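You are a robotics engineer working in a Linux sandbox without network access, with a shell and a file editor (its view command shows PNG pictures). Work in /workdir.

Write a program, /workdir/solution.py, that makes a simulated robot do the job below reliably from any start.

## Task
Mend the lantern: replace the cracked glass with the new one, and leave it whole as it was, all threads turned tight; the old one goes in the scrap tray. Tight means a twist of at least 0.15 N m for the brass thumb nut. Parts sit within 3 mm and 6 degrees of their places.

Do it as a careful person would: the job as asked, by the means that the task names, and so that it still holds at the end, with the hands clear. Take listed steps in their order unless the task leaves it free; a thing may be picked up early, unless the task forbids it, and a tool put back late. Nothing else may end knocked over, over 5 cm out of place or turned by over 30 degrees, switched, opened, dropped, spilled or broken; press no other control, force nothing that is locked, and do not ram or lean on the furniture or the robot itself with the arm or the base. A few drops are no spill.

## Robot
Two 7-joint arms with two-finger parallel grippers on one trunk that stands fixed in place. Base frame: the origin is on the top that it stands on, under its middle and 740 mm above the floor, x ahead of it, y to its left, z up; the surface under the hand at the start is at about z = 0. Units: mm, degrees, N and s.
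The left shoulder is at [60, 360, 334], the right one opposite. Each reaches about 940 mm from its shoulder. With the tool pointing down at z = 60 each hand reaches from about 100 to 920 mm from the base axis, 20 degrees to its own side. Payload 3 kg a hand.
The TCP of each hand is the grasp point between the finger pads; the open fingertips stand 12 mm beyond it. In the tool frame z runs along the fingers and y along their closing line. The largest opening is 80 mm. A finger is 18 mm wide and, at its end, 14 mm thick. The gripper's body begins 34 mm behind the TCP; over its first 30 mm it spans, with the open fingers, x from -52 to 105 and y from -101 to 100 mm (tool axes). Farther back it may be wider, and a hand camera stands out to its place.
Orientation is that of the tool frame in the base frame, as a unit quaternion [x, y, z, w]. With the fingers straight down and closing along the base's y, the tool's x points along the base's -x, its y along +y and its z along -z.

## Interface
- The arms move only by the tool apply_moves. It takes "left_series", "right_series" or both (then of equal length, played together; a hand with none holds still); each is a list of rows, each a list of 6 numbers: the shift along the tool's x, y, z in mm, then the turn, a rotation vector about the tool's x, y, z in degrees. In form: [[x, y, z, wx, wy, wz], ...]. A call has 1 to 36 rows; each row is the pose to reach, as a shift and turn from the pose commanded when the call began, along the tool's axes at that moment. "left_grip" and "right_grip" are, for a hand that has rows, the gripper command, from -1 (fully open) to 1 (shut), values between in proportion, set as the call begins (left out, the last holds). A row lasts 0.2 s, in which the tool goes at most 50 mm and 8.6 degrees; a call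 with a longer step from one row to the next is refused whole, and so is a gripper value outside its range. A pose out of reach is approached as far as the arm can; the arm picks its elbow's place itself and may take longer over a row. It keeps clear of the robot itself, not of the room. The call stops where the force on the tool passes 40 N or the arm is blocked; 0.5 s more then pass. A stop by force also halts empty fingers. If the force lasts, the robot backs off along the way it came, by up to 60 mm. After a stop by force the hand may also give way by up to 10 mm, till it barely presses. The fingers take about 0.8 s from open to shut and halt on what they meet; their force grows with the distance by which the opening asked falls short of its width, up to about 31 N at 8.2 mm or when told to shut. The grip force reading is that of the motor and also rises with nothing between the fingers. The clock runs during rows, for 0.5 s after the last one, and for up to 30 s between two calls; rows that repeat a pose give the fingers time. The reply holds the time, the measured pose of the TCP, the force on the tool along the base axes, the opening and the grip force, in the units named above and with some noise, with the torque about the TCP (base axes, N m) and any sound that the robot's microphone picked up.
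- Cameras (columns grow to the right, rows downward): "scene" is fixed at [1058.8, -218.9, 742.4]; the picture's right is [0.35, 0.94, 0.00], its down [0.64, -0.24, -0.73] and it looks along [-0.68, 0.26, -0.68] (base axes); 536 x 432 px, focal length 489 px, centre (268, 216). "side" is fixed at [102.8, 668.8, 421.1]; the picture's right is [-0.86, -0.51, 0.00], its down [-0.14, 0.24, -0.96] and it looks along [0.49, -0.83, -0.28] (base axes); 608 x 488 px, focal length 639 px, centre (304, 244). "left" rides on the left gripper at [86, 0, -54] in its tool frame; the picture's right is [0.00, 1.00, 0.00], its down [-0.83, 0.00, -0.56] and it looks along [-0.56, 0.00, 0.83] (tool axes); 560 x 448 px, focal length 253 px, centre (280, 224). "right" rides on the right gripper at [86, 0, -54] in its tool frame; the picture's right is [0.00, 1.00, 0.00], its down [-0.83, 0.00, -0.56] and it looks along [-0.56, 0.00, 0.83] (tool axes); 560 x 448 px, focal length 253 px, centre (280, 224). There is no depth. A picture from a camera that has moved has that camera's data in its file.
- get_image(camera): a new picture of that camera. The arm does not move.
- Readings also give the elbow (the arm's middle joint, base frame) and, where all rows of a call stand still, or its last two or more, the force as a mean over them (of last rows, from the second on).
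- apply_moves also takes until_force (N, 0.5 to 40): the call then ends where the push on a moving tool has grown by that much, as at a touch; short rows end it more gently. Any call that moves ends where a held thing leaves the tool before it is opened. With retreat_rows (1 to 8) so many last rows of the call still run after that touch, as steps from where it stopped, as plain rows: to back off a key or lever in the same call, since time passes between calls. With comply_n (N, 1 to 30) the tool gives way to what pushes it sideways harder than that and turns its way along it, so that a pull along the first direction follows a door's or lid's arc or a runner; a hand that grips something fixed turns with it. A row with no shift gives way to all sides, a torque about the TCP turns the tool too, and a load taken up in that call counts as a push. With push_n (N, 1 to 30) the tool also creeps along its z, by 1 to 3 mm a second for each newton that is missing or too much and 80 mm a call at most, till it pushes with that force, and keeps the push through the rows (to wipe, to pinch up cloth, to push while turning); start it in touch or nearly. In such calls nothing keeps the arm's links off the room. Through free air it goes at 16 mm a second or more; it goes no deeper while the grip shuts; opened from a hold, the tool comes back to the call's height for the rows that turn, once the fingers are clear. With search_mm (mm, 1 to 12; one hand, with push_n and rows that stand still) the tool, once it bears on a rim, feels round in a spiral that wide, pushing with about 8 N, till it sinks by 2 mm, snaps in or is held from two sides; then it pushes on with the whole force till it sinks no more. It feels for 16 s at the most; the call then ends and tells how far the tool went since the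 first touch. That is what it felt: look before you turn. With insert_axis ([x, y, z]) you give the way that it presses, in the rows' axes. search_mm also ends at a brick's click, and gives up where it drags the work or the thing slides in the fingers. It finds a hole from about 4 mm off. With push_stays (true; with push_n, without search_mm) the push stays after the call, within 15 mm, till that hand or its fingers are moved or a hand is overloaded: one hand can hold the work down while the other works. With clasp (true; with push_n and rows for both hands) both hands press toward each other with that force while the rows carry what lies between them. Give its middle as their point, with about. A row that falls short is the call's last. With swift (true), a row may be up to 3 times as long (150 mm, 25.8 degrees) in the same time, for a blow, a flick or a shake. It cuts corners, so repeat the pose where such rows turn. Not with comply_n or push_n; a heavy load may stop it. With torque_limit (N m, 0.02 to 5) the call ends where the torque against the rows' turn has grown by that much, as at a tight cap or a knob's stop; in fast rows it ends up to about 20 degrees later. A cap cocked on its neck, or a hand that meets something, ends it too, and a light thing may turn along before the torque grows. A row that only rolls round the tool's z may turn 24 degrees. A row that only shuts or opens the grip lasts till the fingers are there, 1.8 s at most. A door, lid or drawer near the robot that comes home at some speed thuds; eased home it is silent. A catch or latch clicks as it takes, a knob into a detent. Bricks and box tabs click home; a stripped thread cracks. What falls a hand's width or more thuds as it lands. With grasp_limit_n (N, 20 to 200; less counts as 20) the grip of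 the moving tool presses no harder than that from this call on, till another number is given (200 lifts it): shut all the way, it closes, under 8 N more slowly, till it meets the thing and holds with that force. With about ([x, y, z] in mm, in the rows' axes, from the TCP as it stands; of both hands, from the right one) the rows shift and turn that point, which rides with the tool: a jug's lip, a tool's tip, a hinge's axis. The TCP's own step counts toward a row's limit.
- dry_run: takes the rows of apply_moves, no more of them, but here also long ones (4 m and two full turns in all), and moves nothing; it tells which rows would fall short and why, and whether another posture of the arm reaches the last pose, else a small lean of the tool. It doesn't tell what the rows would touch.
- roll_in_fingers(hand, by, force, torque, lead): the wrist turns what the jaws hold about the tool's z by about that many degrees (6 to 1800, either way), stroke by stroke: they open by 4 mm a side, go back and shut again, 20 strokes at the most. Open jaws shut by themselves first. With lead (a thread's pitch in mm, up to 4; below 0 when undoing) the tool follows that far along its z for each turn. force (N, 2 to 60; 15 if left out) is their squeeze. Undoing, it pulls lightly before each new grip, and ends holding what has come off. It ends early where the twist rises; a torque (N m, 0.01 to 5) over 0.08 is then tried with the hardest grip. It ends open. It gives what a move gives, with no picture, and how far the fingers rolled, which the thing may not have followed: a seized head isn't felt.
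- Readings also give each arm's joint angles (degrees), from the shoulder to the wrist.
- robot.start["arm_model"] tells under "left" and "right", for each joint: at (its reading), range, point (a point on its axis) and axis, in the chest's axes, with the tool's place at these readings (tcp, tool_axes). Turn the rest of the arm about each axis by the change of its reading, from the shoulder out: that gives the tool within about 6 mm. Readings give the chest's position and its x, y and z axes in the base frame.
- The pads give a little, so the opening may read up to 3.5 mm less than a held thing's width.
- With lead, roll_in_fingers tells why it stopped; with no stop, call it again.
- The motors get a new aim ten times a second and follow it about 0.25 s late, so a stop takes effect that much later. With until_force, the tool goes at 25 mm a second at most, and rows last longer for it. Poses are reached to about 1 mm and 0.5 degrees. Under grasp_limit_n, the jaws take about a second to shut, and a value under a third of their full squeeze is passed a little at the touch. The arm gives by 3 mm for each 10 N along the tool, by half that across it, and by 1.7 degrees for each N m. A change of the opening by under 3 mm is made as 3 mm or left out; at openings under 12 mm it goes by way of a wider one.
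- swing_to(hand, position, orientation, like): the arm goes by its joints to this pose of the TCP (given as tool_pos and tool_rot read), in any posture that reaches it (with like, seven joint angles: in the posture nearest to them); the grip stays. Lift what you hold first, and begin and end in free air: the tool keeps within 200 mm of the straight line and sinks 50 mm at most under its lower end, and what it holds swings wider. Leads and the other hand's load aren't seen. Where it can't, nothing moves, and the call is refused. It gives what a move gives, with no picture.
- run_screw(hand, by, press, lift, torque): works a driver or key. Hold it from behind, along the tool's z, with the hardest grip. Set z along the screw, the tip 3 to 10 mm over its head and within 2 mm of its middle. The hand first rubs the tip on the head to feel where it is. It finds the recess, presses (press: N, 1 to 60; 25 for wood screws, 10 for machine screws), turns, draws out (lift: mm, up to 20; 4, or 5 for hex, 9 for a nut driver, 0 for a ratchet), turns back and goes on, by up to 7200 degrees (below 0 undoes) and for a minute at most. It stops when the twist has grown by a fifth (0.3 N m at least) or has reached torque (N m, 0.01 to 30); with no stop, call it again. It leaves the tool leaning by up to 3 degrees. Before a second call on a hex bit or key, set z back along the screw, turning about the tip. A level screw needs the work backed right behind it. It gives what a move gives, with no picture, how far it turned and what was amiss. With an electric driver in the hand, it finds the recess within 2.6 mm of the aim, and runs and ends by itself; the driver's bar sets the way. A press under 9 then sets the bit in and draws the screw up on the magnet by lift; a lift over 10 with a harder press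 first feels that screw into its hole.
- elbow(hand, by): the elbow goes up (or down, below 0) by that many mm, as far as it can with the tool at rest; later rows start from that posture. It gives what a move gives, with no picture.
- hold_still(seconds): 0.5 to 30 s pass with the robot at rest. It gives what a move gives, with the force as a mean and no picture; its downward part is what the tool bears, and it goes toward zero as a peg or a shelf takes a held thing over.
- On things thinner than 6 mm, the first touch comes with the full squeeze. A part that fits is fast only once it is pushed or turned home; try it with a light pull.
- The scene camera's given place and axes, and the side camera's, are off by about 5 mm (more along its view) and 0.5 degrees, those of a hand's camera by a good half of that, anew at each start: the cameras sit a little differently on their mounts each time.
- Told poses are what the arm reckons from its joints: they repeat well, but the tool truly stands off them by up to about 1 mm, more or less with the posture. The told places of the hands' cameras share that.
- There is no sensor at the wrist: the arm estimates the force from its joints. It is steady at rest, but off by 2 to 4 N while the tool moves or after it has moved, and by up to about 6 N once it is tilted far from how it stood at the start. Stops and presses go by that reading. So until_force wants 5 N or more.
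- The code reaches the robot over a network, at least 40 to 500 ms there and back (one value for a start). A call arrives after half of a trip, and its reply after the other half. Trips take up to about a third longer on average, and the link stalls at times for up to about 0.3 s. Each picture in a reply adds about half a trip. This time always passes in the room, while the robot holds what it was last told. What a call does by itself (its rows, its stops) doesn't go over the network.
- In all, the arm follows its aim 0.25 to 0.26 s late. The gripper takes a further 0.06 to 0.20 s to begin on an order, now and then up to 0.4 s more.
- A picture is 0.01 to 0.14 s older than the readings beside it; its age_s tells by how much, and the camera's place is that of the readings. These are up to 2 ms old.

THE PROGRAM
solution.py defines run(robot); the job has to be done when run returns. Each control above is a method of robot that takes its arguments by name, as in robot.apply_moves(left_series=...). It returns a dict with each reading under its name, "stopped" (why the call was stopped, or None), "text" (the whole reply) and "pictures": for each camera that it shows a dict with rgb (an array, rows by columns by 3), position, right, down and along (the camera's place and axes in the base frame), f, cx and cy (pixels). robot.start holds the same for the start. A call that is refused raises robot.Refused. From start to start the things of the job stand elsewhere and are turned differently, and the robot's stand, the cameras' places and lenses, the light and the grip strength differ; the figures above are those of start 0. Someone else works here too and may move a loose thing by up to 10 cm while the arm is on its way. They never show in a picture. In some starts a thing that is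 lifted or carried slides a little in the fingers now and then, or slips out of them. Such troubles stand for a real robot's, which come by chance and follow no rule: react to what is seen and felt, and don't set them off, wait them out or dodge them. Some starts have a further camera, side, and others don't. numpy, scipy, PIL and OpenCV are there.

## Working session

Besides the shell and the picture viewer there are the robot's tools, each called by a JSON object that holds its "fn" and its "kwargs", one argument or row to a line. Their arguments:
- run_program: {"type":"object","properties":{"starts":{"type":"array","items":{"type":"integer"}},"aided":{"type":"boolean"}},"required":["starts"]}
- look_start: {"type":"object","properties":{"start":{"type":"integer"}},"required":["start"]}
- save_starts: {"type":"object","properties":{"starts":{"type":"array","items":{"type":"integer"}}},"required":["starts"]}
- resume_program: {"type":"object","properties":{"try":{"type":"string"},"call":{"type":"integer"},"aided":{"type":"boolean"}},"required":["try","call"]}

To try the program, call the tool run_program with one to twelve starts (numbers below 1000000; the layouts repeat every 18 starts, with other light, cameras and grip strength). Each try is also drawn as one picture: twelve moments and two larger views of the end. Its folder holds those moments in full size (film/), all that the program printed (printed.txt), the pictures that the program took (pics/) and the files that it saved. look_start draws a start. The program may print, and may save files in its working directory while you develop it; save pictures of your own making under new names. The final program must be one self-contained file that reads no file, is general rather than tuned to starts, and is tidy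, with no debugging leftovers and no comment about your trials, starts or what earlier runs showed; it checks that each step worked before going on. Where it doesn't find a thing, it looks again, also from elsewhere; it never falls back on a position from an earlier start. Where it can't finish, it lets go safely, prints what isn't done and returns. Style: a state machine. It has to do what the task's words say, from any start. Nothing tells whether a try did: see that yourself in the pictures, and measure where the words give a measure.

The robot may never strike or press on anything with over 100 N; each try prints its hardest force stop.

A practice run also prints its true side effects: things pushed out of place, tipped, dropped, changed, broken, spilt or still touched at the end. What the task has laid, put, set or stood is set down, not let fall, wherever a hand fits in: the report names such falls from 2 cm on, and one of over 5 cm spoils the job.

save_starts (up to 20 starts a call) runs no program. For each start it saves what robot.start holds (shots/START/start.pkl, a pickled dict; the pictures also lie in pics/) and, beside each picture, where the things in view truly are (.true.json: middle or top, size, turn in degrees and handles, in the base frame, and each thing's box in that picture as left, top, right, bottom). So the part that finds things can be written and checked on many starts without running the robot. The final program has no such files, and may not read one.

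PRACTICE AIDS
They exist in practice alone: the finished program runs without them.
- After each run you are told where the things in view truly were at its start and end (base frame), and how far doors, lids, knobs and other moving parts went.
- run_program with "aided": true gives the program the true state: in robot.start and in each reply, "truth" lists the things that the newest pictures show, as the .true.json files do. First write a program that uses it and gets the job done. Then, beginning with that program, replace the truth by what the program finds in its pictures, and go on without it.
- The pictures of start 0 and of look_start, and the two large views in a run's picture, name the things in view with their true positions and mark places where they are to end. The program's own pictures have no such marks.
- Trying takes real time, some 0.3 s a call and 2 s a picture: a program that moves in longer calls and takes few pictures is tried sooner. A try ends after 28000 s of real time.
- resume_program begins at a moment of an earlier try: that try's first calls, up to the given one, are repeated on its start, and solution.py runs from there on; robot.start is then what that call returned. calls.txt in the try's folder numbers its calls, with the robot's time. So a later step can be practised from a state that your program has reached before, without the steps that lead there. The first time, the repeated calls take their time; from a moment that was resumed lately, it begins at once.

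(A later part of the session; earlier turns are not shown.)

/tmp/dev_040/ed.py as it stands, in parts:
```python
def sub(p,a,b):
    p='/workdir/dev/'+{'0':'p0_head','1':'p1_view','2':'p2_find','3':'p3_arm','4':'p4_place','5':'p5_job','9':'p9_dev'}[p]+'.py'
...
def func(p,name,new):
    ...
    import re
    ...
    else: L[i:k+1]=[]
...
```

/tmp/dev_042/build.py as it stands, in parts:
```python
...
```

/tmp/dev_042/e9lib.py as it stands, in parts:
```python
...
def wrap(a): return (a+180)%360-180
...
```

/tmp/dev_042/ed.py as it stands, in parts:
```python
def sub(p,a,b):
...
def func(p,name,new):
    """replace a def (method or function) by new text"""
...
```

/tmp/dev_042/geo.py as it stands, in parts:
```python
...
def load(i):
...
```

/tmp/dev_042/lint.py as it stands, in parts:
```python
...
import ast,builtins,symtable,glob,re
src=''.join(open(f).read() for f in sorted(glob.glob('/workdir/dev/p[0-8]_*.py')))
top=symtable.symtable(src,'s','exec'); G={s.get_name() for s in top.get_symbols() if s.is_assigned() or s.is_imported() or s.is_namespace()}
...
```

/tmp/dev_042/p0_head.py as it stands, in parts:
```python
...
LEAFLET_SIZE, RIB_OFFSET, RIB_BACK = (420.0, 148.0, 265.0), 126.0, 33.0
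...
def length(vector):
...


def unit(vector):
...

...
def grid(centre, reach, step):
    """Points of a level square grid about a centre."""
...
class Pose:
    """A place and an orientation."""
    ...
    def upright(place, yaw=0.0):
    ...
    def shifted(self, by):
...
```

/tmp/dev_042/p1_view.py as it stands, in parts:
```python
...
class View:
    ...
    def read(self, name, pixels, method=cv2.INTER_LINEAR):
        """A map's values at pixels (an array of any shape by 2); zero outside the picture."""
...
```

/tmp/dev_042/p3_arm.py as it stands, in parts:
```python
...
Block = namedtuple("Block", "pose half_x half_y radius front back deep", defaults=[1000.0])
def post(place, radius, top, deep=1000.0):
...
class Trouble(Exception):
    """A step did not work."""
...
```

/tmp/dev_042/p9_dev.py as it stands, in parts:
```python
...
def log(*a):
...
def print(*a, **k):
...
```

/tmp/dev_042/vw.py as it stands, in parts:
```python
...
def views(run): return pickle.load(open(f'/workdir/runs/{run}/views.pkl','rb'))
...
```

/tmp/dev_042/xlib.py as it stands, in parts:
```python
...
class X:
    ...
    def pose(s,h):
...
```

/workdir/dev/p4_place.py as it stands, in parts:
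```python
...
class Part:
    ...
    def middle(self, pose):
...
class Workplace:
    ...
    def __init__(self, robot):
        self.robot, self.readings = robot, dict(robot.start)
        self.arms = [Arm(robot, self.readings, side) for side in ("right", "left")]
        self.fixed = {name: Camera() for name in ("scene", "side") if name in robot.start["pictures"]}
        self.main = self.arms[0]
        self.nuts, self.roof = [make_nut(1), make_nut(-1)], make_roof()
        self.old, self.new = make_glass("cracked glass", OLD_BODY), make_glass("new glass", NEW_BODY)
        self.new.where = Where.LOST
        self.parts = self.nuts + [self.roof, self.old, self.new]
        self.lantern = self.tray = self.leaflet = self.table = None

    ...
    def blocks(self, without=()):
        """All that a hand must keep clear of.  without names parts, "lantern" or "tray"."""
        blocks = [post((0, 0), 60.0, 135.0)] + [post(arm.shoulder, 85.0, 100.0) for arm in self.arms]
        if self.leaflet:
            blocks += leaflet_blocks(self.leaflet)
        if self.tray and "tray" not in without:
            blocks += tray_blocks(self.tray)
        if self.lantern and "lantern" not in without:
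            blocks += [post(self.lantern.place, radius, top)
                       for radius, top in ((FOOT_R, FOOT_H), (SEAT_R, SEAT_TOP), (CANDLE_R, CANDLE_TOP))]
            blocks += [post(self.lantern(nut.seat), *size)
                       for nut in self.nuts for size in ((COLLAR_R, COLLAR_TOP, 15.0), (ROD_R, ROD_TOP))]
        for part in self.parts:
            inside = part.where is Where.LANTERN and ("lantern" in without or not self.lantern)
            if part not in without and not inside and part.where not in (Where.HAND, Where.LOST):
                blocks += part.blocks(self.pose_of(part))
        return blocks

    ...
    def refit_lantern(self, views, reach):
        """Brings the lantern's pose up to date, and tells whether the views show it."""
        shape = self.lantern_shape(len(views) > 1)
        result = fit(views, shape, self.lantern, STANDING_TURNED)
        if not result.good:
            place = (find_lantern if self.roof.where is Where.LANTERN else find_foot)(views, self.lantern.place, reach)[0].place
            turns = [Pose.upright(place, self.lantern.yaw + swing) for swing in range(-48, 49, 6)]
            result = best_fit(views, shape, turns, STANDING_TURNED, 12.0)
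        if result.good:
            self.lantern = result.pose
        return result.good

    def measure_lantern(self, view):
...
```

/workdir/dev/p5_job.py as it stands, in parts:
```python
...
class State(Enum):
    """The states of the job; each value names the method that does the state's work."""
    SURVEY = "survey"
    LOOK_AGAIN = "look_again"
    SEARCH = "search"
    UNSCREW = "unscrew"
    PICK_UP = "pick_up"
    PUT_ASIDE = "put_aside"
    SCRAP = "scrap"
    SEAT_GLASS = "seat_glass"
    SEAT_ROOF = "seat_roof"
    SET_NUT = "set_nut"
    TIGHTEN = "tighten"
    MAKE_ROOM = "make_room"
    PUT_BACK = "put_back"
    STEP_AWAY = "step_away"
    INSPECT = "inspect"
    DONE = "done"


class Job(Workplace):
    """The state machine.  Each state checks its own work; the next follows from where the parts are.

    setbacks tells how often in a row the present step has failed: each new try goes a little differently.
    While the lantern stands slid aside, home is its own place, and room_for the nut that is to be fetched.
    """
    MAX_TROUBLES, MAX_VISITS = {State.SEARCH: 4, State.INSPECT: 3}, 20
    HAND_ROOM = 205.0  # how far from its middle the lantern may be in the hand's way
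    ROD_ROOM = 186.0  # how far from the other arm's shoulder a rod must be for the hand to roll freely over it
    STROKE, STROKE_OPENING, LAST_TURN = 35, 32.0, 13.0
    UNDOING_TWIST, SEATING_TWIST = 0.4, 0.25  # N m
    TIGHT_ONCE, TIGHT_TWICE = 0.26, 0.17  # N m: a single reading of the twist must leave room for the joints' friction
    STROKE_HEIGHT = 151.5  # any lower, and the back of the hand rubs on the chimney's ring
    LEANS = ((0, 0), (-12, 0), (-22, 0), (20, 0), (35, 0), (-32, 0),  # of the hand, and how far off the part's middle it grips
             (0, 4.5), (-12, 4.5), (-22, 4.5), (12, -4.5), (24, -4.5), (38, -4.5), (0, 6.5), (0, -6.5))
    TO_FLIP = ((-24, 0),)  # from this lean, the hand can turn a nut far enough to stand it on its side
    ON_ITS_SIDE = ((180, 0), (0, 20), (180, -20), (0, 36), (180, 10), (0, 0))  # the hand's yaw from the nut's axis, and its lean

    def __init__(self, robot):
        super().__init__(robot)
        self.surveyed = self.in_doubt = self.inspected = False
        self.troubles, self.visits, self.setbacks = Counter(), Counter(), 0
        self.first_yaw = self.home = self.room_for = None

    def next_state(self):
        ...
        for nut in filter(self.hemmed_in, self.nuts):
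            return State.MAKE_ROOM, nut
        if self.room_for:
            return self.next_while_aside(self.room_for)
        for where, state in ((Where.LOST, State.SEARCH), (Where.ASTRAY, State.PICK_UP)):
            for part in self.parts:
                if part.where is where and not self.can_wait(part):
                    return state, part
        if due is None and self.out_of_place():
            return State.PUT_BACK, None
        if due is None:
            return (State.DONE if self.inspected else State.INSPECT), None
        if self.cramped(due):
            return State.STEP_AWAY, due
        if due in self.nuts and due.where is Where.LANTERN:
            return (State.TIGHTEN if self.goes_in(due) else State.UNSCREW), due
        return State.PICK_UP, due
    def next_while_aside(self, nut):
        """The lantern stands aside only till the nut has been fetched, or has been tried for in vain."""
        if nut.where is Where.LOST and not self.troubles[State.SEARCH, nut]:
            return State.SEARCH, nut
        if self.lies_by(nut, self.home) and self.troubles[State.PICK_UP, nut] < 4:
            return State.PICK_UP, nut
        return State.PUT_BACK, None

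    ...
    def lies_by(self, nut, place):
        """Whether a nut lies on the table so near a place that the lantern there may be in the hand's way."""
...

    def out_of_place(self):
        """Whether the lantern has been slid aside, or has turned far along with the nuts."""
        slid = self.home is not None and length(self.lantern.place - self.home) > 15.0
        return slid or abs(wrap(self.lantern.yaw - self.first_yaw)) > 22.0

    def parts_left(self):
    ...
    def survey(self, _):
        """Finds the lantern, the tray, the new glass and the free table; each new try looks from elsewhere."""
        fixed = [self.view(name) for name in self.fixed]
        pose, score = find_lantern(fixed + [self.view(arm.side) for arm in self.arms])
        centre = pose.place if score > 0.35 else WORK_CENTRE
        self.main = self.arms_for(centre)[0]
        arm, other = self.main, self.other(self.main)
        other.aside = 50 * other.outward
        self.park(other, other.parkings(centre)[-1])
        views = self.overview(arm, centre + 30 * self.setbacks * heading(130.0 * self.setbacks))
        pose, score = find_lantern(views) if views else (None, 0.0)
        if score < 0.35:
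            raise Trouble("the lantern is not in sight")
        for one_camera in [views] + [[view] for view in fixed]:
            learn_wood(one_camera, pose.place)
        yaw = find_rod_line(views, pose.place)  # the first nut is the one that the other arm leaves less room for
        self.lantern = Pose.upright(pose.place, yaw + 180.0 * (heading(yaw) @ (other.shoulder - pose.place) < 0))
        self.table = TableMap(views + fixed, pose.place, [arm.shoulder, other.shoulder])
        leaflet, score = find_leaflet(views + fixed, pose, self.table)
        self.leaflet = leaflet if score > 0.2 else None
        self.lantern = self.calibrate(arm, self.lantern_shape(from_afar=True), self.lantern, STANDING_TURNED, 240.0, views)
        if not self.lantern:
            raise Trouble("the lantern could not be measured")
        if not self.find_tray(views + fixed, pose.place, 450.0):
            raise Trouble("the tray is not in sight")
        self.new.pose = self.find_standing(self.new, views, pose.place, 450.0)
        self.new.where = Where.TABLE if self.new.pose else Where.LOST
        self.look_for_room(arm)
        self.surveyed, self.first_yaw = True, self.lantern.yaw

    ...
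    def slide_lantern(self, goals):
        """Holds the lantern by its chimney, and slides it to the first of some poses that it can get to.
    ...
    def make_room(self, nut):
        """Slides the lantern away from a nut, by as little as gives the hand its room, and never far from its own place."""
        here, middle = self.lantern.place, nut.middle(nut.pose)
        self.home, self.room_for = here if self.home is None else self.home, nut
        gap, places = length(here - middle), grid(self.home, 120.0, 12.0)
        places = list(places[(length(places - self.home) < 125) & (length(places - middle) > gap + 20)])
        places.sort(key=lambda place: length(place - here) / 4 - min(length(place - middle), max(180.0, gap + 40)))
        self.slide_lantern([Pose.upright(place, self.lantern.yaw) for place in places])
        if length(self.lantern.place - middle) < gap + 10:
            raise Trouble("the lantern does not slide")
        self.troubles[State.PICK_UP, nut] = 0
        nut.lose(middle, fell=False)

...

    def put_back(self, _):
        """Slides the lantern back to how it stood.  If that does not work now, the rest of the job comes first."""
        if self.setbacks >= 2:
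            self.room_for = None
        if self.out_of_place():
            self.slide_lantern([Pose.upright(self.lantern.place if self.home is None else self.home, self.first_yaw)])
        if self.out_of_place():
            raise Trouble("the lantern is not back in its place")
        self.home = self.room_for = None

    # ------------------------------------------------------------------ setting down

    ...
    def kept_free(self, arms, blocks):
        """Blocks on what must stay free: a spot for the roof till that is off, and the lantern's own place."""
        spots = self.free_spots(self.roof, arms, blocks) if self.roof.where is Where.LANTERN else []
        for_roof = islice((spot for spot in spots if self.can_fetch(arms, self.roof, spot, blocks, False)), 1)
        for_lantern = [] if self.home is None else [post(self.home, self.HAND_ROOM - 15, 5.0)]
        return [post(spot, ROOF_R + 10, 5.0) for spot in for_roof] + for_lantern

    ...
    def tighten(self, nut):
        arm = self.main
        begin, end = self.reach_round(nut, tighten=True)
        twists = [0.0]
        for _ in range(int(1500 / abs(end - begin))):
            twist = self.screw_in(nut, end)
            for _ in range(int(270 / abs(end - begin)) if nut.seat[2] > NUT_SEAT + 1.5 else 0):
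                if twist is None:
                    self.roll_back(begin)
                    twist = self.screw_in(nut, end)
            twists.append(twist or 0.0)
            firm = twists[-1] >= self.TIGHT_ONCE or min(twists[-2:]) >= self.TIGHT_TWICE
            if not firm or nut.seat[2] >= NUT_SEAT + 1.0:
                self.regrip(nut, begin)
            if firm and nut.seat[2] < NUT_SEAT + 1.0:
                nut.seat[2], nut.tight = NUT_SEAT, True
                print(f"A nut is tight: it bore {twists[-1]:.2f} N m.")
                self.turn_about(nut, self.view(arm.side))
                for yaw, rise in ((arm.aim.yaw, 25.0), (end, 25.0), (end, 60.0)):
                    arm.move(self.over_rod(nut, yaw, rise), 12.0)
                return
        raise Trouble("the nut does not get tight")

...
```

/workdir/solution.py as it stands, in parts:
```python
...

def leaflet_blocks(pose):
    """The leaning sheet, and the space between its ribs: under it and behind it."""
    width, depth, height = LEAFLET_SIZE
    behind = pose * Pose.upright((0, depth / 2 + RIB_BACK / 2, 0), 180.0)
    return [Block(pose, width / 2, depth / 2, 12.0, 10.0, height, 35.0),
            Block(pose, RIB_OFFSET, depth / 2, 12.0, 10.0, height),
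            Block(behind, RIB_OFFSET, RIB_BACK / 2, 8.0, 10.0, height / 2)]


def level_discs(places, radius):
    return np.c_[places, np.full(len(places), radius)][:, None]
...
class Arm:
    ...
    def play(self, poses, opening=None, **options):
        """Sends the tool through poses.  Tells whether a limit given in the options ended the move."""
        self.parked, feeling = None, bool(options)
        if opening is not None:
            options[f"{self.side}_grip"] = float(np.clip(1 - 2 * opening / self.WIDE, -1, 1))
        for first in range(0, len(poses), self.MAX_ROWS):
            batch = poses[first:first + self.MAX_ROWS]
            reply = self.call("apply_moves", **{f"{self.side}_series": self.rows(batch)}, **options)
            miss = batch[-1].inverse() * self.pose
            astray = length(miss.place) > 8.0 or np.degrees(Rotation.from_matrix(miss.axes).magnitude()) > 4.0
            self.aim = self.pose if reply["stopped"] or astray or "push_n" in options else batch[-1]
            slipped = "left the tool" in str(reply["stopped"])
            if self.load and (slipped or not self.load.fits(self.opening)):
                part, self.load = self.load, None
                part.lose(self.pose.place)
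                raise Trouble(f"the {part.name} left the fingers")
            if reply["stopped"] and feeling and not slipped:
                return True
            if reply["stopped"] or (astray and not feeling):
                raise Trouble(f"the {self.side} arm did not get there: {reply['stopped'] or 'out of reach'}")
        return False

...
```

```bash
cd /workdir
cat > /tmp/e3.py <<'EOF'
import sys; sys.path.insert(0,'/workdir/dev')
from ed import *
func('3','leaflet_blocks','''
def leaflet_blocks(pose):
    """The leaning sheet, some air over its top edge, and the space between its ribs: under it and behind it."""
    width, depth, height = LEAFLET_SIZE
    behind = pose * Pose.upright((0, depth / 2 + RIB_BACK / 2, 0), 180.0)
    return [Block(pose, width / 2, depth / 2, 12.0, 10.0, height, 35.0),
            Block(pose * Pose((0, depth / 2, 0)), width / 2, 0.0, 12.0, height + 25, height + 25, 60.0),
            Block(pose, RIB_OFFSET, depth / 2, 12.0, 10.0, height),
            Block(behind, RIB_OFFSET, RIB_BACK / 2, 8.0, 10.0, height / 2)]
''')
sub('3','''            if reply["stopped"] or (astray and not feeling):''','''            if reply["stopped"] or (astray and (not feeling or "torque_limit" in options)):''')
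# the lantern's own place
sub('4','''        self.lantern = self.tray = self.leaflet = self.table = None''','''        self.lantern = self.home = self.tray = self.leaflet = self.table = None''')
sub('4','''        """Brings the lantern's pose up to date, and tells whether the views show it."""''',
'''        """Brings the lantern's pose up to date, and tells whether the views show it.

        If it has jumped, someone else has moved it: its home moves along.
        """''')
sub('4','''        if result.good:
            self.lantern = result.pose
        return result.good''','''        if result.good:
            jump, self.lantern = result.pose.place - self.lantern.place, result.pose
            self.home = self.home.shifted(jump * (length(jump) > 25.0))
        return result.good''')
sub('5','''    While the lantern stands slid aside, home is its own place, and room_for the nut that is to be fetched.''',
'''    home is the lantern's own pose.  While it stands slid aside, room_for is the nut that is to be fetched.''')
sub('5','''        self.first_yaw = self.home = self.room_for = None''','''        self.room_for = None''')
sub('5','''        if self.lies_by(nut, self.home) and''','''        if self.lies_by(nut, self.home.place) and''')
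func('5','out_of_place','''
    def out_of_place(self):
        """Whether the lantern has been slid aside, or has turned far along with the nuts."""
        return length(self.lantern.place - self.home.place) > 28.0 or abs(wrap(self.lantern.yaw - self.home.yaw)) > 22.0
''')
sub('5','''        self.surveyed, self.first_yaw = True, self.lantern.yaw''','''        self.surveyed, self.home = True, self.lantern''')
sub('5','''        here, middle = self.lantern.place, nut.middle(nut.pose)
        self.home, self.room_for = here if self.home is None else self.home, nut
        gap, places = length(here - middle), grid(self.home, 120.0, 12.0)
        places = list(places[(length(places - self.home) < 125) & (length(places - middle) > gap + 20)])
''','''        here, middle, self.room_for = self.lantern.place, nut.middle(nut.pose), nut
        gap, places = length(here - middle), grid(self.home.place, 120.0, 12.0)
        places = list(places[(length(places - self.home.place) < 125) & (length(places - middle) > gap + 20)])
''')
func('5','put_back','''
    def put_back(self, _):
        """Slides the lantern back to how it stood, or nearly.  If that does not work now, the rest of the job comes first."""
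        if self.setbacks >= 2:
            self.room_for = None
        if self.out_of_place():
            self.slide_lantern([self.home.shifted(short * unit(self.lantern.place - self.home.place)) for short in (0, 8, 16)])
        if self.out_of_place():
            raise Trouble("the lantern is not back in its place")
        self.room_for = None
''')
sub('5','''        for_lantern = [] if self.home is None else [post(self.home, self.HAND_ROOM - 15, 5.0)]
''','''        for_lantern = [post(self.home.place, self.HAND_ROOM - 15, 5.0)] if self.room_for else []
''')
# tightness
sub('5','''    TIGHT_ONCE, TIGHT_TWICE = 0.26, 0.17  # N m: a single reading of the twist must leave room for the joints' friction
''','''    TIGHT = ((1, 0.26), (2, 0.17), (6, 0.08))  # strokes in a row that met the seating twist, and the least N m read after each
''')
sub('5','''            firm = twists[-1] >= self.TIGHT_ONCE or min(twists[-2:]) >= self.TIGHT_TWICE
''','''            firm = any(min(twists[-strokes:]) >= least for strokes, least in self.TIGHT)
''')
sub('5','''                print(f"A nut is tight: it bore {twists[-1]:.2f} N m.")
''','''                print(f"A nut is tight: it stopped the hand at {self.SEATING_TWIST} N m, then bore {twists[-1]:.2f} N m.")
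''')
EOF
python3 /tmp/e3.py; python3 dev/lint.py; grep -n "home\|first_yaw" dev/p[0-8]*.py | cut -c1-150; cat dev/x10.py
```

```text
unknown attrs ['support']
unused attrs []
long lines []
dev/p4_place.py:75:        self.lantern = self.home = self.tray = self.leaflet = self.table = None
dev/p4_place.py:290:        If it has jumped, someone else has moved it: its home moves along.
dev/p4_place.py:300:            self.home = self.home.shifted(jump * (length(jump) > 25.0))
dev/p5_job.py:29:    home is the lantern's own pose.  While it stands slid aside, room_for is the nut that is to be fetched.
dev/p5_job.py:88:        if self.lies_by(nut, self.home.place) and self.troubles[State.PICK_UP, nut] < 4:
dev/p5_job.py:127:        return length(self.lantern.place - self.home.place) > 28.0 or abs(wrap(self.lantern.yaw - self.home.yaw)) > 22.0
dev/p5_job.py:191:        self.surveyed, self.home = True, self.lantern
dev/p5_job.py:399:        gap, places = length(here - middle), grid(self.home.place, 120.0, 12.0)
dev/p5_job.py:400:        places = list(places[(length(places - self.home.place) < 125) & (length(places - middle) > gap + 20)])
dev/p5_job.py:419:            self.slide_lantern([self.home.shifted(short * unit(self.lantern.place - self.home.place)) for short in (0, 8, 16)])
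dev/p5_job.py:497:        for_lantern = [post(self.home.place, self.HAND_ROOM - 15, 5.0)] if self.room_for else []

def experiment(j):
    """drops a nut beside the lantern (forcing MAKE_ROOM) or by the tray's wall; then a 25 degree put-back"""
    rng = j.robot.rng; take, seat = Job.take, Job.seat; st = dict(out=int(rng.random() < 0.6), back=int(rng.random() < 0.4), tray=rng.random() < 0.7, seven=rng.random() < 0.3)
    def drop(self, arm, part):
        if self.lantern.place[1] > 200 and not st['seven']: return
        a = bearing(arm.aim.place - self.lantern.place); by_tray = st['tray'] and arm.serves(self.tray.place); st['tray'] = not st['tray']
        for _ in range(200):
            if by_tray:
                ax = rng.integers(2); loc = np.zeros(3); loc[ax] = rng.choice([-1, 1]) * (TRAY_SIZE[ax] / 2 + 16.5); loc[1 - ax] = rng.uniform(-45, 45); p = self.tray(loc)
                if not 90 < length(p - self.lantern.place) < 200 or self.table.edge_distance(p[None])[0] < 70: continue
            else: p = self.lantern.place + rng.uniform(86, 96) * heading(a + rng.uniform(-50, 50))
            goals = [Pose.downward(at_height(p, z), y) for z in ((60, 90, 120, 175) if by_tray else (175,)) for y in self.yaws_at(arm, p)[:20]]
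            goals = [g for g in goals if arm.spans(g) and lift_needed(arm.discs(g, 40.0), self.blocks(), 6.0) < 0]
            if goals and self.try_go(arm, [[g.raised(40.0), g] for g in goals[:4]]): break
        else: return
        arm.move(arm.aim.raised(-40.0))
        arm.load = None; arm.grip(32.0); arm.play([arm.aim] * 3); part.lose(arm.pose.place)
        if not by_tray: self.troubles[State.PICK_UP, part] = 2
        log('PRINT INJECTED DROP', 'tray' if by_tray else 'beside', arm.aim.place); raise Trouble('the nut left the fingers')
    def t(self, arm, part, pose):
        was = part.where
        take(self, arm, part, pose)
        if part in self.nuts and was is Where.LANTERN:
            st['out'] -= 1
            if st['out'] == -1: drop(self, arm, part)
    def s(self, arm, *a):
        if arm.load in self.nuts:
            st['back'] -= 1
            if st['back'] == -1: drop(self, arm, arm.load)
        seat(self, arm, *a)
    Job.take, Job.seat = t, s
    tighten = Job.tighten
    def tt(self, nut):
        tighten(self, nut)
        if all(n.tight for n in self.nuts):
            self.first_yaw = self.lantern.yaw + (24 if wrap(self.first_yaw - self.lantern.yaw) > 0 else -24); log('PRINT INJECTED yaw', self.first_yaw)
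    Job.tighten = tt
    j.run()
```

```bash
cd /workdir; python3 - <<'EOF'
import pickle,glob,numpy as np,collections
n=0; C=collections.Counter()
for f in sorted(glob.glob('runs/0[2-4]*/views.pkl')):
    try: V=pickle.load(open(f,'rb'))
    except Exception as e: continue
    last={}; n+=1
    for v in V:
        for x in v.get('truth') or []:
            if x['name'] in('lantern foot','scrap tray','leaflet','glass'):
                p=np.array(x['centre'][:2]); k=x['name']
                if k in last and np.linalg.norm(p-last[k][0])>25 and not(k=='glass' and (x['centre'][2]!=55 or last[k][2]!=55 or v['state'][0] not in('SURVEY','UNSCREW','PICK_UP','SCRAP'))):
                    st=(v['state'] or ['?'])[0]; C[k,st]+=1
                    if k=='lantern foot' and st not in('MAKE_ROOM','PUT_BACK'): print(f.split('/')[1],v['call'],st,last[k][:2],p)
                last[k]=(p,(v['state'] or ['?'])[0],x['centre'][2])
print(n,C)
EOF
```

```text
039_start443 383 PICK_UP (array([388.,  34.]), 'UNSCREW') [321.  70.]
039_start443 467 PICK_UP (array([321.,  70.]), 'PUT_ASIDE') [382.  33.]
040_start439 551 PICK_UP (array([171., 230.]), 'MAKE_ROOM') [142. 204.]
041_start426 651 PICK_UP (array([428., -61.]), 'PUT_ASIDE') [389. -37.]
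105 Counter({('lantern foot', 'MAKE_ROOM'): 64, ('lantern foot', 'PUT_BACK'): 51, ('lantern foot', 'PICK_UP'): 4, ('leaflet', 'PUT_ASIDE'): 2, ('scrap tray', 'PUT_ASIDE'): 1, ('leaflet', 'SEAT_GLASS'): 1})
```

```bash
cd /workdir; cat > /tmp/e4.py <<'EOF'
import sys; sys.path.insert(0,'/workdir/dev')
from ed import *
sub('4','''        """Brings the lantern's pose up to date, and tells whether the views show it.

        If it has jumped, someone else has moved it: its home moves along.
        """''','''        """Brings the lantern's pose up to date, and tells whether the views show it."""''')
sub('4','''            jump, self.lantern = result.pose.place - self.lantern.place, result.pose
            self.home = self.home.shifted(jump * (length(jump) > 25.0))
''','''            self.lantern = result.pose
''')
sub('4','self.lantern = self.home = self.tray','self.lantern = self.tray')
sub('5','''        self.room_for = None

    def next_state''','''        self.home = self.room_for = None

    def next_state''')
s=open('/workdir/dev/x10.py').read()
s=s.replace("self.first_yaw = self.lantern.yaw + (24 if wrap(self.first_yaw - self.lantern.yaw) > 0 else -24); log('PRINT INJECTED yaw', self.first_yaw)","self.home = Pose.upright(self.home.place, self.lantern.yaw + (24 if wrap(self.home.yaw - self.lantern.yaw) > 0 else -24)); log('PRINT INJECTED yaw', self.home.yaw)")
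open('/workdir/dev/x10.py','w').write(s)
EOF
python3 /tmp/e4.py; python3 dev/lint.py; python3 - <<'EOF'
import pickle,glob,numpy as np
for f in sorted(glob.glob('/workdir/runs/0[2-4]*/views.pkl')):
    V=pickle.load(open(f,'rb')); last={}
    for v in V:
        for x in v.get('truth') or []:
            if x['name'] in('scrap tray','leaflet'):
                p=np.array(x['centre'][:2]); k=x['name']
                if k in last and np.linalg.norm(p-last[k])>8: print(f.split('/')[3],v['call'],v['state'],k,last[k],p)
                last[k]=p
EOF
python3 dev/build.py dev exp=dev/x10.py
```

```text
unknown attrs ['support']
unused attrs []
long lines []
039_start443 386 ('PUT_ASIDE', 'nut') scrap tray [523. -96.] [497. 297.]
039_start443 389 ('PUT_ASIDE', 'nut') scrap tray [497. 297.] [490. 301.]
043_start205 683 ('SEAT_GLASS', 'new glass') leaflet [470. 137.] [397. 265.]
043_start205 690 ('PUT_ASIDE', 'new glass') leaflet [397. 265.] [280.  43.]
043_start205 698 ('PUT_ASIDE', 'new glass') leaflet [283.  44.] [315.  47.]
2495 lines
```

{"fn": "run_program", "kwargs": {
  "starts": [205,277,97,3025,408,409,410,411,412,413,418,434],
  "aided": true
}}

```text
start 205: the program ran to its end; ended at 1684 s after 1301 calls; force stops 0; side effects: none; picture: runs/045_start205/film.png
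truly, at the start (base frame, mm): glass middle [23.0, 198.0, 55.0], turned -44.0 degrees; lantern roof middle [247.0, 318.0, 161.0], turned -135.0 degrees; brass thumb nut middle [286.0, 357.0, 137.0], turned -135.0 degrees; brass thumb nut middle [209.0, 279.0, 137.0], turned -135.0 degrees; cracked glass middle [247.0, 318.0, 73.0], turned -135.0 degrees; lantern scrap top [337.0, 510.0, 4.0], turned -150.0 degrees; leaflet middle [470.0, 137.0, 133.0], turned -149.0 degrees; scrap tray middle [337.0, 510.0, 18.0], turned -150.0 degrees
truly, at the end (base frame, mm): glass middle [246.0, 317.0, 73.0], turned 116.0 degrees; lantern roof middle [247.0, 318.0, 161.0], turned 34.0 degrees; brass thumb nut middle [292.0, 349.0, 137.0], turned -170.0 degrees; brass thumb nut middle [202.0, 286.0, 137.0], turned 132.0 degrees; cracked glass middle [338.0, 507.0, 59.0], turned 118.0 degrees; lantern scrap top [337.0, 510.0, 4.0], turned -150.0 degrees; leaflet middle [470.0, 137.0, 133.0], turned -149.0 degrees; lantern foot middle [247.0, 317.0, 71.0], turned -145.0 degrees
A nut is tight: it stopped the hand at 0.25 N m, then bore 0.31 N m.
A nut is tight: it stopped the hand at 0.25 N m, then bore 0.18 N m.
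The lantern is mended, and the cracked glass is in the tray.

start 277: the program ran to its end; ended at 1420 s after 1228 calls; force stops 0; side effects: none; picture: runs/045_start277/film.png
truly, at the start (base frame, mm): glass middle [23.0, 198.0, 55.0], turned -44.0 degrees; lantern roof middle [247.0, 318.0, 161.0], turned -135.0 degrees; brass thumb nut middle [286.0, 357.0, 137.0], turned -135.0 degrees; brass thumb nut middle [209.0, 279.0, 137.0], turned -135.0 degrees; cracked glass middle [247.0, 318.0, 73.0], turned -135.0 degrees; lantern scrap top [337.0, 510.0, 4.0], turned -150.0 degrees; leaflet middle [470.0, 137.0, 133.0], turned -149.0 degrees; scrap tray middle [337.0, 510.0, 18.0], turned -150.0 degrees; lantern foot middle [247.0, 318.0, 71.0], turned -135.0 degrees
truly, at the end (base frame, mm): glass middle [248.0, 318.0, 73.0], turned 65.0 degrees; lantern roof middle [247.0, 318.0, 161.0], turned -122.0 degrees; brass thumb nut middle [278.0, 364.0, 137.0], turned -177.0 degrees; brass thumb nut middle [218.0, 271.0, 137.0], turned -124.0 degrees; cracked glass middle [339.0, 506.0, 59.0], turned 118.0 degrees; lantern scrap top [337.0, 510.0, 4.0], turned -150.0 degrees; leaflet middle [470.0, 137.0, 133.0], turned -149.0 degrees; lantern foot middle [248.0, 318.0, 71.0], turned -123.0 degrees
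A nut is tight: it stopped the hand at 0.25 N m, then bore 0.38 N m.
A nut is tight: it stopped the hand at 0.25 N m, then bore 0.43 N m.
The lantern is mended, and the cracked glass is in the tray.

start 97: the program ran to its end; ended at 1943 s after 1898 calls; force stops 0; side effects: none; picture: runs/045_start97/film.png
truly, at the start (base frame, mm): glass middle [23.0, 198.0, 55.0], turned -44.0 degrees; lantern roof middle [247.0, 318.0, 161.0], turned -135.0 degrees; brass thumb nut middle [286.0, 357.0, 137.0], turned -135.0 degrees; brass thumb nut middle [209.0, 279.0, 137.0], turned -135.0 degrees; cracked glass middle [247.0, 318.0, 73.0], turned -135.0 degrees; lantern scrap top [337.0, 510.0, 4.0], turned -150.0 degrees; leaflet middle [470.0, 137.0, 133.0], turned -149.0 degrees; scrap tray middle [337.0, 510.0, 18.0], turned -150.0 degrees; lantern foot middle [247.0, 318.0, 71.0], turned -135.0 degrees
truly, at the end (base frame, mm): glass middle [256.0, 314.0, 73.0], turned 74.0 degrees; lantern roof middle [257.0, 313.0, 161.0], turned -138.0 degrees; brass thumb nut middle [467.0, -270.0, 6.0], turned -4.0 degrees; cracked glass middle [339.0, 508.0, 59.0], turned 75.0 degrees; lantern scrap top [337.0, 510.0, 4.0], turned -150.0 degrees; leaflet middle [472.0, 141.0, 133.0], turned -149.0 degrees
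UNSCREW: the right arm did not get there: out of reach
UNSCREW: the nut left the fingers
MAKE_ROOM: the lantern is not where it was
MAKE_ROOM: the lantern has no free way
MAKE_ROOM: the lantern has no free way
PUT_BACK: the lantern is not where it was
PUT_BACK: the lantern has no free way
SET_NUT: the nut left the fingers
PUT_ASIDE: the right arm did not get there: out of reach
A nut is tight: it stopped the hand at 0.25 N m, then bore 0.32 N m.
PICK_UP: the nut does not stand where it should
PICK_UP: the right arm did not get there: stopped in row 8 (right hand): the arm was blocked (forearm on something outside); the commanded pose is now the measured one
PUT_ASIDE: the left arm finds no way
PUT_ASIDE: the left arm finds no way
PUT_ASIDE: the left arm finds no way
PUT_ASIDE: the left arm finds no way
PUT_ASIDE: the left arm finds no way
PUT_ASIDE: the left arm finds no way
PUT_ASIDE: the left arm finds no way
PUT_ASIDE: the left arm finds no way
Not done: the nut is not tight.

start 3025: the program ran to its end; ended at 1900 s after 1138 calls; force stops 0; side effects: none; picture: runs/045_start3025/film.png
truly, at the start (base frame, mm): glass middle [400.0, 156.0, 55.0], turned -89.0 degrees; lantern roof middle [460.0, -35.0, 161.0], turned 135.0 degrees; brass thumb nut middle [499.0, -74.0, 137.0], turned 135.0 degrees; brass thumb nut middle [421.0, 4.0, 137.0], turned 135.0 degrees; cracked glass middle [460.0, -35.0, 73.0], turned 135.0 degrees; lantern scrap top [539.0, -205.0, 4.0], turned 38.0 degrees; lantern foot middle [460.0, -35.0, 71.0], turned 135.0 degrees; leaflet middle [218.0, -174.0, 133.0], turned 136.0 degrees; scrap tray middle [539.0, -205.0, 18.0], turned 38.0 degrees
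truly, at the end (base frame, mm): glass middle [460.0, -36.0, 73.0], turned -14.0 degrees; lantern roof middle [460.0, -36.0, 161.0], turned 121.0 degrees; brass thumb nut middle [487.0, -83.0, 137.0], turned 120.0 degrees; brass thumb nut middle [431.0, 11.0, 137.0], turned -86.0 degrees; cracked glass middle [540.0, -203.0, 59.0], turned 20.0 degrees; lantern scrap top [539.0, -205.0, 4.0], turned 38.0 degrees; scrap tray middle [539.0, -205.0, 18.0], turned 38.0 degrees
UNSCREW: the nut left the fingers
MAKE_ROOM: the lantern is not where it was
A nut is tight: it stopped the hand at 0.25 N m, then bore 0.49 N m.
PICK_UP: the nut does not stand where it should
SET_NUT: the nut left the fingers
PICK_UP: the right arm finds no way
PICK_UP: the right arm finds no way
PUT_ASIDE: the nut left the fingers
A nut is tight: it stopped the hand at 0.25 N m, then bore 0.40 N m.
The lantern is mended, and the cracked glass is in the tray.

start 408: the program ran to its end; ended at 1885 s after 1326 calls; force stops 0; side effects: none; picture: runs/045_start408/film.png
truly, at the start (base frame, mm): glass middle [396.0, 155.0, 55.0], turned -115.0 degrees; lantern roof middle [389.0, -35.0, 161.0], turned 135.0 degrees; brass thumb nut middle [428.0, -74.0, 137.0], turned 135.0 degrees; brass thumb nut middle [350.0, 3.0, 137.0], turned 135.0 degrees; cracked glass middle [389.0, -35.0, 73.0], turned 135.0 degrees; lantern scrap top [603.0, -77.0, 4.0], turned 125.0 degrees; scrap tray middle [603.0, -77.0, 18.0], turned 125.0 degrees
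truly, at the end (base frame, mm): glass middle [388.0, -34.0, 73.0], turned -22.0 degrees; lantern roof middle [389.0, -35.0, 161.0], turned 140.0 degrees; brass thumb nut middle [430.0, -70.0, 137.0], turned -113.0 degrees; brass thumb nut middle [346.0, 1.0, 137.0], turned -144.0 degrees; cracked glass middle [606.0, -76.0, 59.0], turned 29.0 degrees; lantern scrap top [603.0, -77.0, 4.0], turned 125.0 degrees; leaflet middle [210.0, -202.0, 133.0], turned 147.0 degrees; lantern foot middle [388.0, -35.0, 71.0], turned 140.0 degrees
UNSCREW: the nut left the fingers
PICK_UP: the nut does not stand where it should
SET_NUT: the nut has slid in the fingers
PUT_ASIDE: the nut left the fingers
A nut is tight: it stopped the hand at 0.25 N m, then bore 0.39 N m.
PICK_UP: the right arm finds no way
PICK_UP: the right arm finds no way
PUT_ASIDE: the nut left the fingers
SET_NUT: the nut left the fingers
A nut is tight: it stopped the hand at 0.25 N m, then bore 0.36 N m.
The lantern is mended, and the cracked glass is in the tray.

start 409: the program ran to its end; ended at 1632 s after 1008 calls; force stops 0; side effects: none; picture: runs/045_start409/film.png
truly, at the start (base frame, mm): glass middle [343.0, 17.0, 55.0], turned -150.0 degrees; lantern roof middle [460.0, -106.0, 161.0], turned 135.0 degrees; brass thumb nut middle [499.0, -145.0, 137.0], turned 135.0 degrees; brass thumb nut middle [421.0, -67.0, 137.0], turned 135.0 degrees; cracked glass middle [460.0, -106.0, 73.0], turned 135.0 degrees; lantern scrap top [611.0, -290.0, 4.0], turned 106.0 degrees; leaflet middle [323.0, -333.0, 133.0], turned 133.0 degrees; lantern foot middle [460.0, -106.0, 71.0], turned 135.0 degrees; scrap tray middle [611.0, -290.0, 18.0], turned 106.0 degrees
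truly, at the end (base frame, mm): glass middle [461.0, -107.0, 73.0], turned -84.0 degrees; lantern roof middle [460.0, -107.0, 161.0], turned 121.0 degrees; brass thumb nut middle [489.0, -154.0, 137.0], turned -84.0 degrees; brass thumb nut middle [433.0, -60.0, 137.0], turned 154.0 degrees; cracked glass middle [611.0, -289.0, 59.0], turned 69.0 degrees; lantern scrap top [611.0, -290.0, 4.0], turned 106.0 degrees; leaflet middle [323.0, -333.0, 133.0], turned 133.0 degrees; lantern foot middle [461.0, -107.0, 71.0], turned 121.0 degrees
UNSCREW: the nut left the fingers
SET_NUT: the nut left the fingers
A nut is tight: it stopped the hand at 0.25 N m, then bore 0.43 N m.
A nut is tight: it stopped the hand at 0.25 N m, then bore 0.27 N m.
The lantern is mended, and the cracked glass is in the tray.

start 410: the program ran to its end; ended at 1733 s after 1088 calls; force stops 0; side effects: none; picture: runs/045_start410/film.png
truly, at the start (base frame, mm): glass middle [319.0, 72.0, 55.0], turned 102.0 degrees; lantern roof middle [389.0, -35.0, 161.0], turned 135.0 degrees; brass thumb nut middle [428.0, -74.0, 137.0], turned 135.0 degrees; brass thumb nut middle [350.0, 4.0, 137.0], turned 135.0 degrees; cracked glass middle [389.0, -35.0, 73.0], turned 135.0 degrees; lantern scrap top [635.0, -96.0, 4.0], turned 128.0 degrees; lantern foot middle [389.0, -35.0, 71.0], turned 135.0 degrees; scrap tray middle [635.0, -96.0, 18.0], turned 128.0 degrees; leaflet middle [240.0, -212.0, 133.0], turned 146.0 degrees
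truly, at the end (base frame, mm): glass middle [389.0, -33.0, 73.0], turned 178.0 degrees; lantern roof middle [390.0, -35.0, 161.0], turned 125.0 degrees; brass thumb nut middle [421.0, -79.0, 137.0], turned 159.0 degrees; brass thumb nut middle [357.0, 10.0, 137.0], turned -155.0 degrees; cracked glass middle [638.0, -94.0, 59.0], turned 27.0 degrees; lantern scrap top [635.0, -96.0, 4.0], turned 128.0 degrees; leaflet middle [240.0, -212.0, 133.0], turned 146.0 degrees; lantern foot middle [389.0, -34.0, 71.0], turned 125.0 degrees
UNSCREW: the nut left the fingers
PICK_UP: the roof has moved
SET_NUT: the nut left the fingers
A nut is tight: it stopped the hand at 0.25 N m, then bore 0.37 N m.
A nut is tight: it stopped the hand at 0.25 N m, then bore 0.32 N m.
The lantern is mended, and the cracked glass is in the tray.

start 411: the program ran to its end; ended at 2013 s after 1294 calls; force stops 0; side effects: none; picture: runs/045_start411/film.png
truly, at the start (base frame, mm): glass middle [445.0, 69.0, 55.0], turned -163.0 degrees; lantern roof middle [460.0, -106.0, 161.0], turned 135.0 degrees; brass thumb nut middle [499.0, -145.0, 137.0], turned 135.0 degrees; brass thumb nut middle [421.0, -67.0, 137.0], turned 135.0 degrees; cracked glass middle [460.0, -106.0, 73.0], turned 135.0 degrees; lantern scrap top [628.0, -291.0, 4.0], turned 147.0 degrees; leaflet middle [369.0, -372.0, 133.0], turned 126.0 degrees; lantern foot middle [460.0, -106.0, 71.0], turned 135.0 degrees; scrap tray middle [628.0, -291.0, 18.0], turned 147.0 degrees
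truly, at the end (base frame, mm): glass middle [460.0, -109.0, 73.0], turned -42.0 degrees; lantern roof middle [460.0, -107.0, 161.0], turned 148.0 degrees; brass thumb nut middle [507.0, -138.0, 137.0], turned -15.0 degrees; brass thumb nut middle [414.0, -79.0, 137.0], turned 97.0 degrees; cracked glass middle [629.0, -290.0, 59.0], turned 9.0 degrees; lantern scrap top [628.0, -291.0, 4.0], turned 147.0 degrees; leaflet middle [369.0, -372.0, 133.0], turned 126.0 degrees; lantern foot middle [460.0, -108.0, 71.0], turned 148.0 degrees
PUT_ASIDE: the nut left the fingers
UNSCREW: the nut left the fingers
SEAT_ROOF: the roof has slid in the fingers
PICK_UP: the right arm finds no way
PICK_UP: the right arm finds no way
PUT_ASIDE: the nut left the fingers
SET_NUT: the nut left the fingers
A nut is tight: it stopped the hand at 0.25 N m, then bore 0.27 N m.
SET_NUT: the nut left the fingers
A nut is tight: it stopped the hand at 0.25 N m, then bore 0.40 N m.
The lantern is mended, and the cracked glass is in the tray.

start 412: the program ran to its end; ended at 1866 s after 1107 calls; force stops 0; side effects: none; picture: runs/045_start412/film.png
truly, at the start (base frame, mm): glass middle [363.0, 68.0, 55.0], turned -171.0 degrees; lantern roof middle [460.0, -35.0, 161.0], turned 135.0 degrees; brass thumb nut middle [499.0, -74.0, 137.0], turned 135.0 degrees; brass thumb nut middle [421.0, 4.0, 137.0], turned 135.0 degrees; cracked glass middle [460.0, -35.0, 73.0], turned 135.0 degrees; lantern scrap top [611.0, -198.0, 4.0], turned 164.0 degrees; scrap tray middle [611.0, -198.0, 18.0], turned 164.0 degrees; lantern foot middle [460.0, -35.0, 71.0], turned 135.0 degrees; leaflet middle [229.0, -167.0, 133.0], turned 142.0 degrees
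truly, at the end (base frame, mm): glass middle [460.0, -35.0, 73.0], turned -89.0 degrees; lantern roof middle [459.0, -34.0, 161.0], turned 150.0 degrees; brass thumb nut middle [508.0, -63.0, 137.0], turned -72.0 degrees; brass thumb nut middle [412.0, -8.0, 137.0], turned 128.0 degrees; cracked glass middle [611.0, -194.0, 59.0], turned 30.0 degrees; lantern scrap top [611.0, -198.0, 4.0], turned 164.0 degrees; lantern foot middle [460.0, -36.0, 71.0], turned 150.0 degrees
UNSCREW: the nut left the fingers
PICK_UP: the right arm finds no way
PICK_UP: the right arm finds no way
PICK_UP: the right arm finds no way
PICK_UP: the right arm finds no way
SET_NUT: the nut left the fingers
A nut is tight: it stopped the hand at 0.25 N m, then bore 0.41 N m.
A nut is tight: it stopped the hand at 0.25 N m, then bore 0.48 N m.
The lantern is mended, and the cracked glass is in the tray.

start 413: the program ran to its end; ended at 1581 s after 1154 calls; force stops 0; side effects: none; picture: runs/045_start413/film.png
truly, at the start (base frame, mm): glass middle [194.0, 44.0, 55.0], turned 175.0 degrees; lantern roof middle [318.0, -35.0, 161.0], turned 135.0 degrees; brass thumb nut middle [357.0, -74.0, 137.0], turned 135.0 degrees; brass thumb nut middle [279.0, 3.0, 137.0], turned 135.0 degrees; cracked glass middle [318.0, -35.0, 73.0], turned 135.0 degrees; lantern scrap top [451.0, -173.0, 4.0], turned 154.0 degrees; lantern foot middle [318.0, -35.0, 71.0], turned 135.0 degrees; scrap tray middle [451.0, -173.0, 18.0], turned 154.0 degrees; leaflet middle [234.0, -270.0, 133.0], turned 136.0 degrees
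truly, at the end (base frame, mm): glass middle [317.0, -33.0, 73.0], turned -134.0 degrees; lantern roof middle [318.0, -34.0, 161.0], turned 136.0 degrees; brass thumb nut middle [350.0, -164.0, 6.0], turned 154.0 degrees; brass thumb nut middle [278.0, 5.0, 137.0], turned -113.0 degrees; cracked glass middle [453.0, -170.0, 59.0], turned 40.0 degrees; lantern scrap top [451.0, -173.0, 4.0], turned 154.0 degrees; leaflet middle [234.0, -270.0, 133.0], turned 136.0 degrees; scrap tray middle [451.0, -173.0, 18.0], turned 154.0 degrees; lantern foot middle [317.0, -34.0, 71.0], turned 136.0 degrees
UNSCREW: the nut left the fingers
SET_NUT: the nut left the fingers
PUT_BACK: the right arm did not get there: stopped in row 20 (right hand): the held thing left the tool; the commanded pose is now the measured one
SET_NUT: the nut left the fingers
A nut is tight: it stopped the hand at 0.25 N m, then bore 0.26 N m.
PICK_UP: the right arm finds no way
PICK_UP: the right arm finds no way
PICK_UP: the right arm finds no way
PICK_UP: the right arm finds no way
PICK_UP: the right arm finds no way
PICK_UP: the right arm finds no way
PICK_UP: the left arm finds no way
PICK_UP: the right arm finds no way
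PICK_UP: the right arm finds no way
PICK_UP: the right arm finds no way
PICK_UP: the left arm finds no way
PICK_UP: the right arm finds no way
PICK_UP: the right arm finds no way
PICK_UP: the left arm finds no way
PICK_UP: the right arm finds no way
PICK_UP: the right arm finds no way
Not done: the nut is not tight.

start 418: the program ran to its end; ended at 1464 s after 1079 calls; force stops 0; side effects: none; picture: runs/045_start418/film.png
truly, at the start (base frame, mm): glass middle [306.0, 69.0, 55.0], turned 52.0 degrees; lantern roof middle [495.0, -71.0, 161.0], turned 135.0 degrees; brass thumb nut middle [534.0, -110.0, 137.0], turned 135.0 degrees; brass thumb nut middle [456.0, -32.0, 137.0], turned 135.0 degrees; cracked glass middle [495.0, -71.0, 73.0], turned 135.0 degrees; lantern scrap top [680.0, -188.0, 4.0], turned 132.0 degrees; leaflet middle [330.0, -237.0, 133.0], turned 128.0 degrees; lantern foot middle [495.0, -71.0, 71.0], turned 135.0 degrees; scrap tray middle [680.0, -188.0, 18.0], turned 132.0 degrees
truly, at the end (base frame, mm): glass middle [495.0, -69.0, 73.0], turned 117.0 degrees; lantern roof middle [495.0, -69.0, 161.0], turned 150.0 degrees; brass thumb nut middle [542.0, -98.0, 137.0], turned 122.0 degrees; brass thumb nut middle [448.0, -42.0, 137.0], turned 99.0 degrees; cracked glass middle [679.0, -187.0, 59.0], turned 113.0 degrees; lantern scrap top [680.0, -188.0, 4.0], turned 132.0 degrees; leaflet middle [330.0, -237.0, 133.0], turned 128.0 degrees
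UNSCREW: the nut left the fingers
SET_NUT: the nut does not go into its place
SET_NUT: the rod's tip is not to be seen
SET_NUT: the nut left the fingers
PICK_UP: the right arm finds no way
PICK_UP: the right arm finds no way
A nut is tight: it stopped the hand at 0.25 N m, then bore 0.51 N m.
A nut is tight: it stopped the hand at 0.25 N m, then bore 0.35 N m.
The lantern is mended, and the cracked glass is in the tray.

start 434: the program ran to its end; ended at 2019 s after 1209 calls; force stops 0; side effects: none; picture: runs/045_start434/film.png
truly, at the start (base frame, mm): glass middle [354.0, 132.0, 55.0], turned 0.0 degrees; lantern roof middle [460.0, -35.0, 161.0], turned 135.0 degrees; brass thumb nut middle [498.0, -74.0, 137.0], turned 135.0 degrees; brass thumb nut middle [421.0, 3.0, 137.0], turned 135.0 degrees; cracked glass middle [460.0, -35.0, 73.0], turned 135.0 degrees; lantern scrap top [639.0, -162.0, 4.0], turned 156.0 degrees; scrap tray middle [639.0, -162.0, 18.0], turned 156.0 degrees; lantern foot middle [460.0, -35.0, 71.0], turned 135.0 degrees; leaflet middle [250.0, -149.0, 133.0], turned 143.0 degrees
truly, at the end (base frame, mm): glass middle [458.0, -34.0, 73.0], turned 86.0 degrees; lantern roof middle [459.0, -34.0, 161.0], turned 122.0 degrees; brass thumb nut middle [488.0, -81.0, 137.0], turned 6.0 degrees; brass thumb nut middle [429.0, 12.0, 137.0], turned 111.0 degrees; cracked glass middle [640.0, -158.0, 59.0], turned 33.0 degrees; lantern scrap top [639.0, -162.0, 4.0], turned 156.0 degrees
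UNSCREW: the nut left the fingers
A nut is tight: it stopped the hand at 0.25 N m, then bore 0.37 N m.
PICK_UP: the right arm finds no way
PICK_UP: the right arm finds no way
PUT_ASIDE: the nut left the fingers
PUT_ASIDE: the nut left the fingers
SET_NUT: the nut left the fingers
SET_NUT: the nut left the fingers
A nut is tight: it stopped the hand at 0.25 N m, then bore 0.46 N m.
The lantern is mended, and the cracked glass is in the tray.
```

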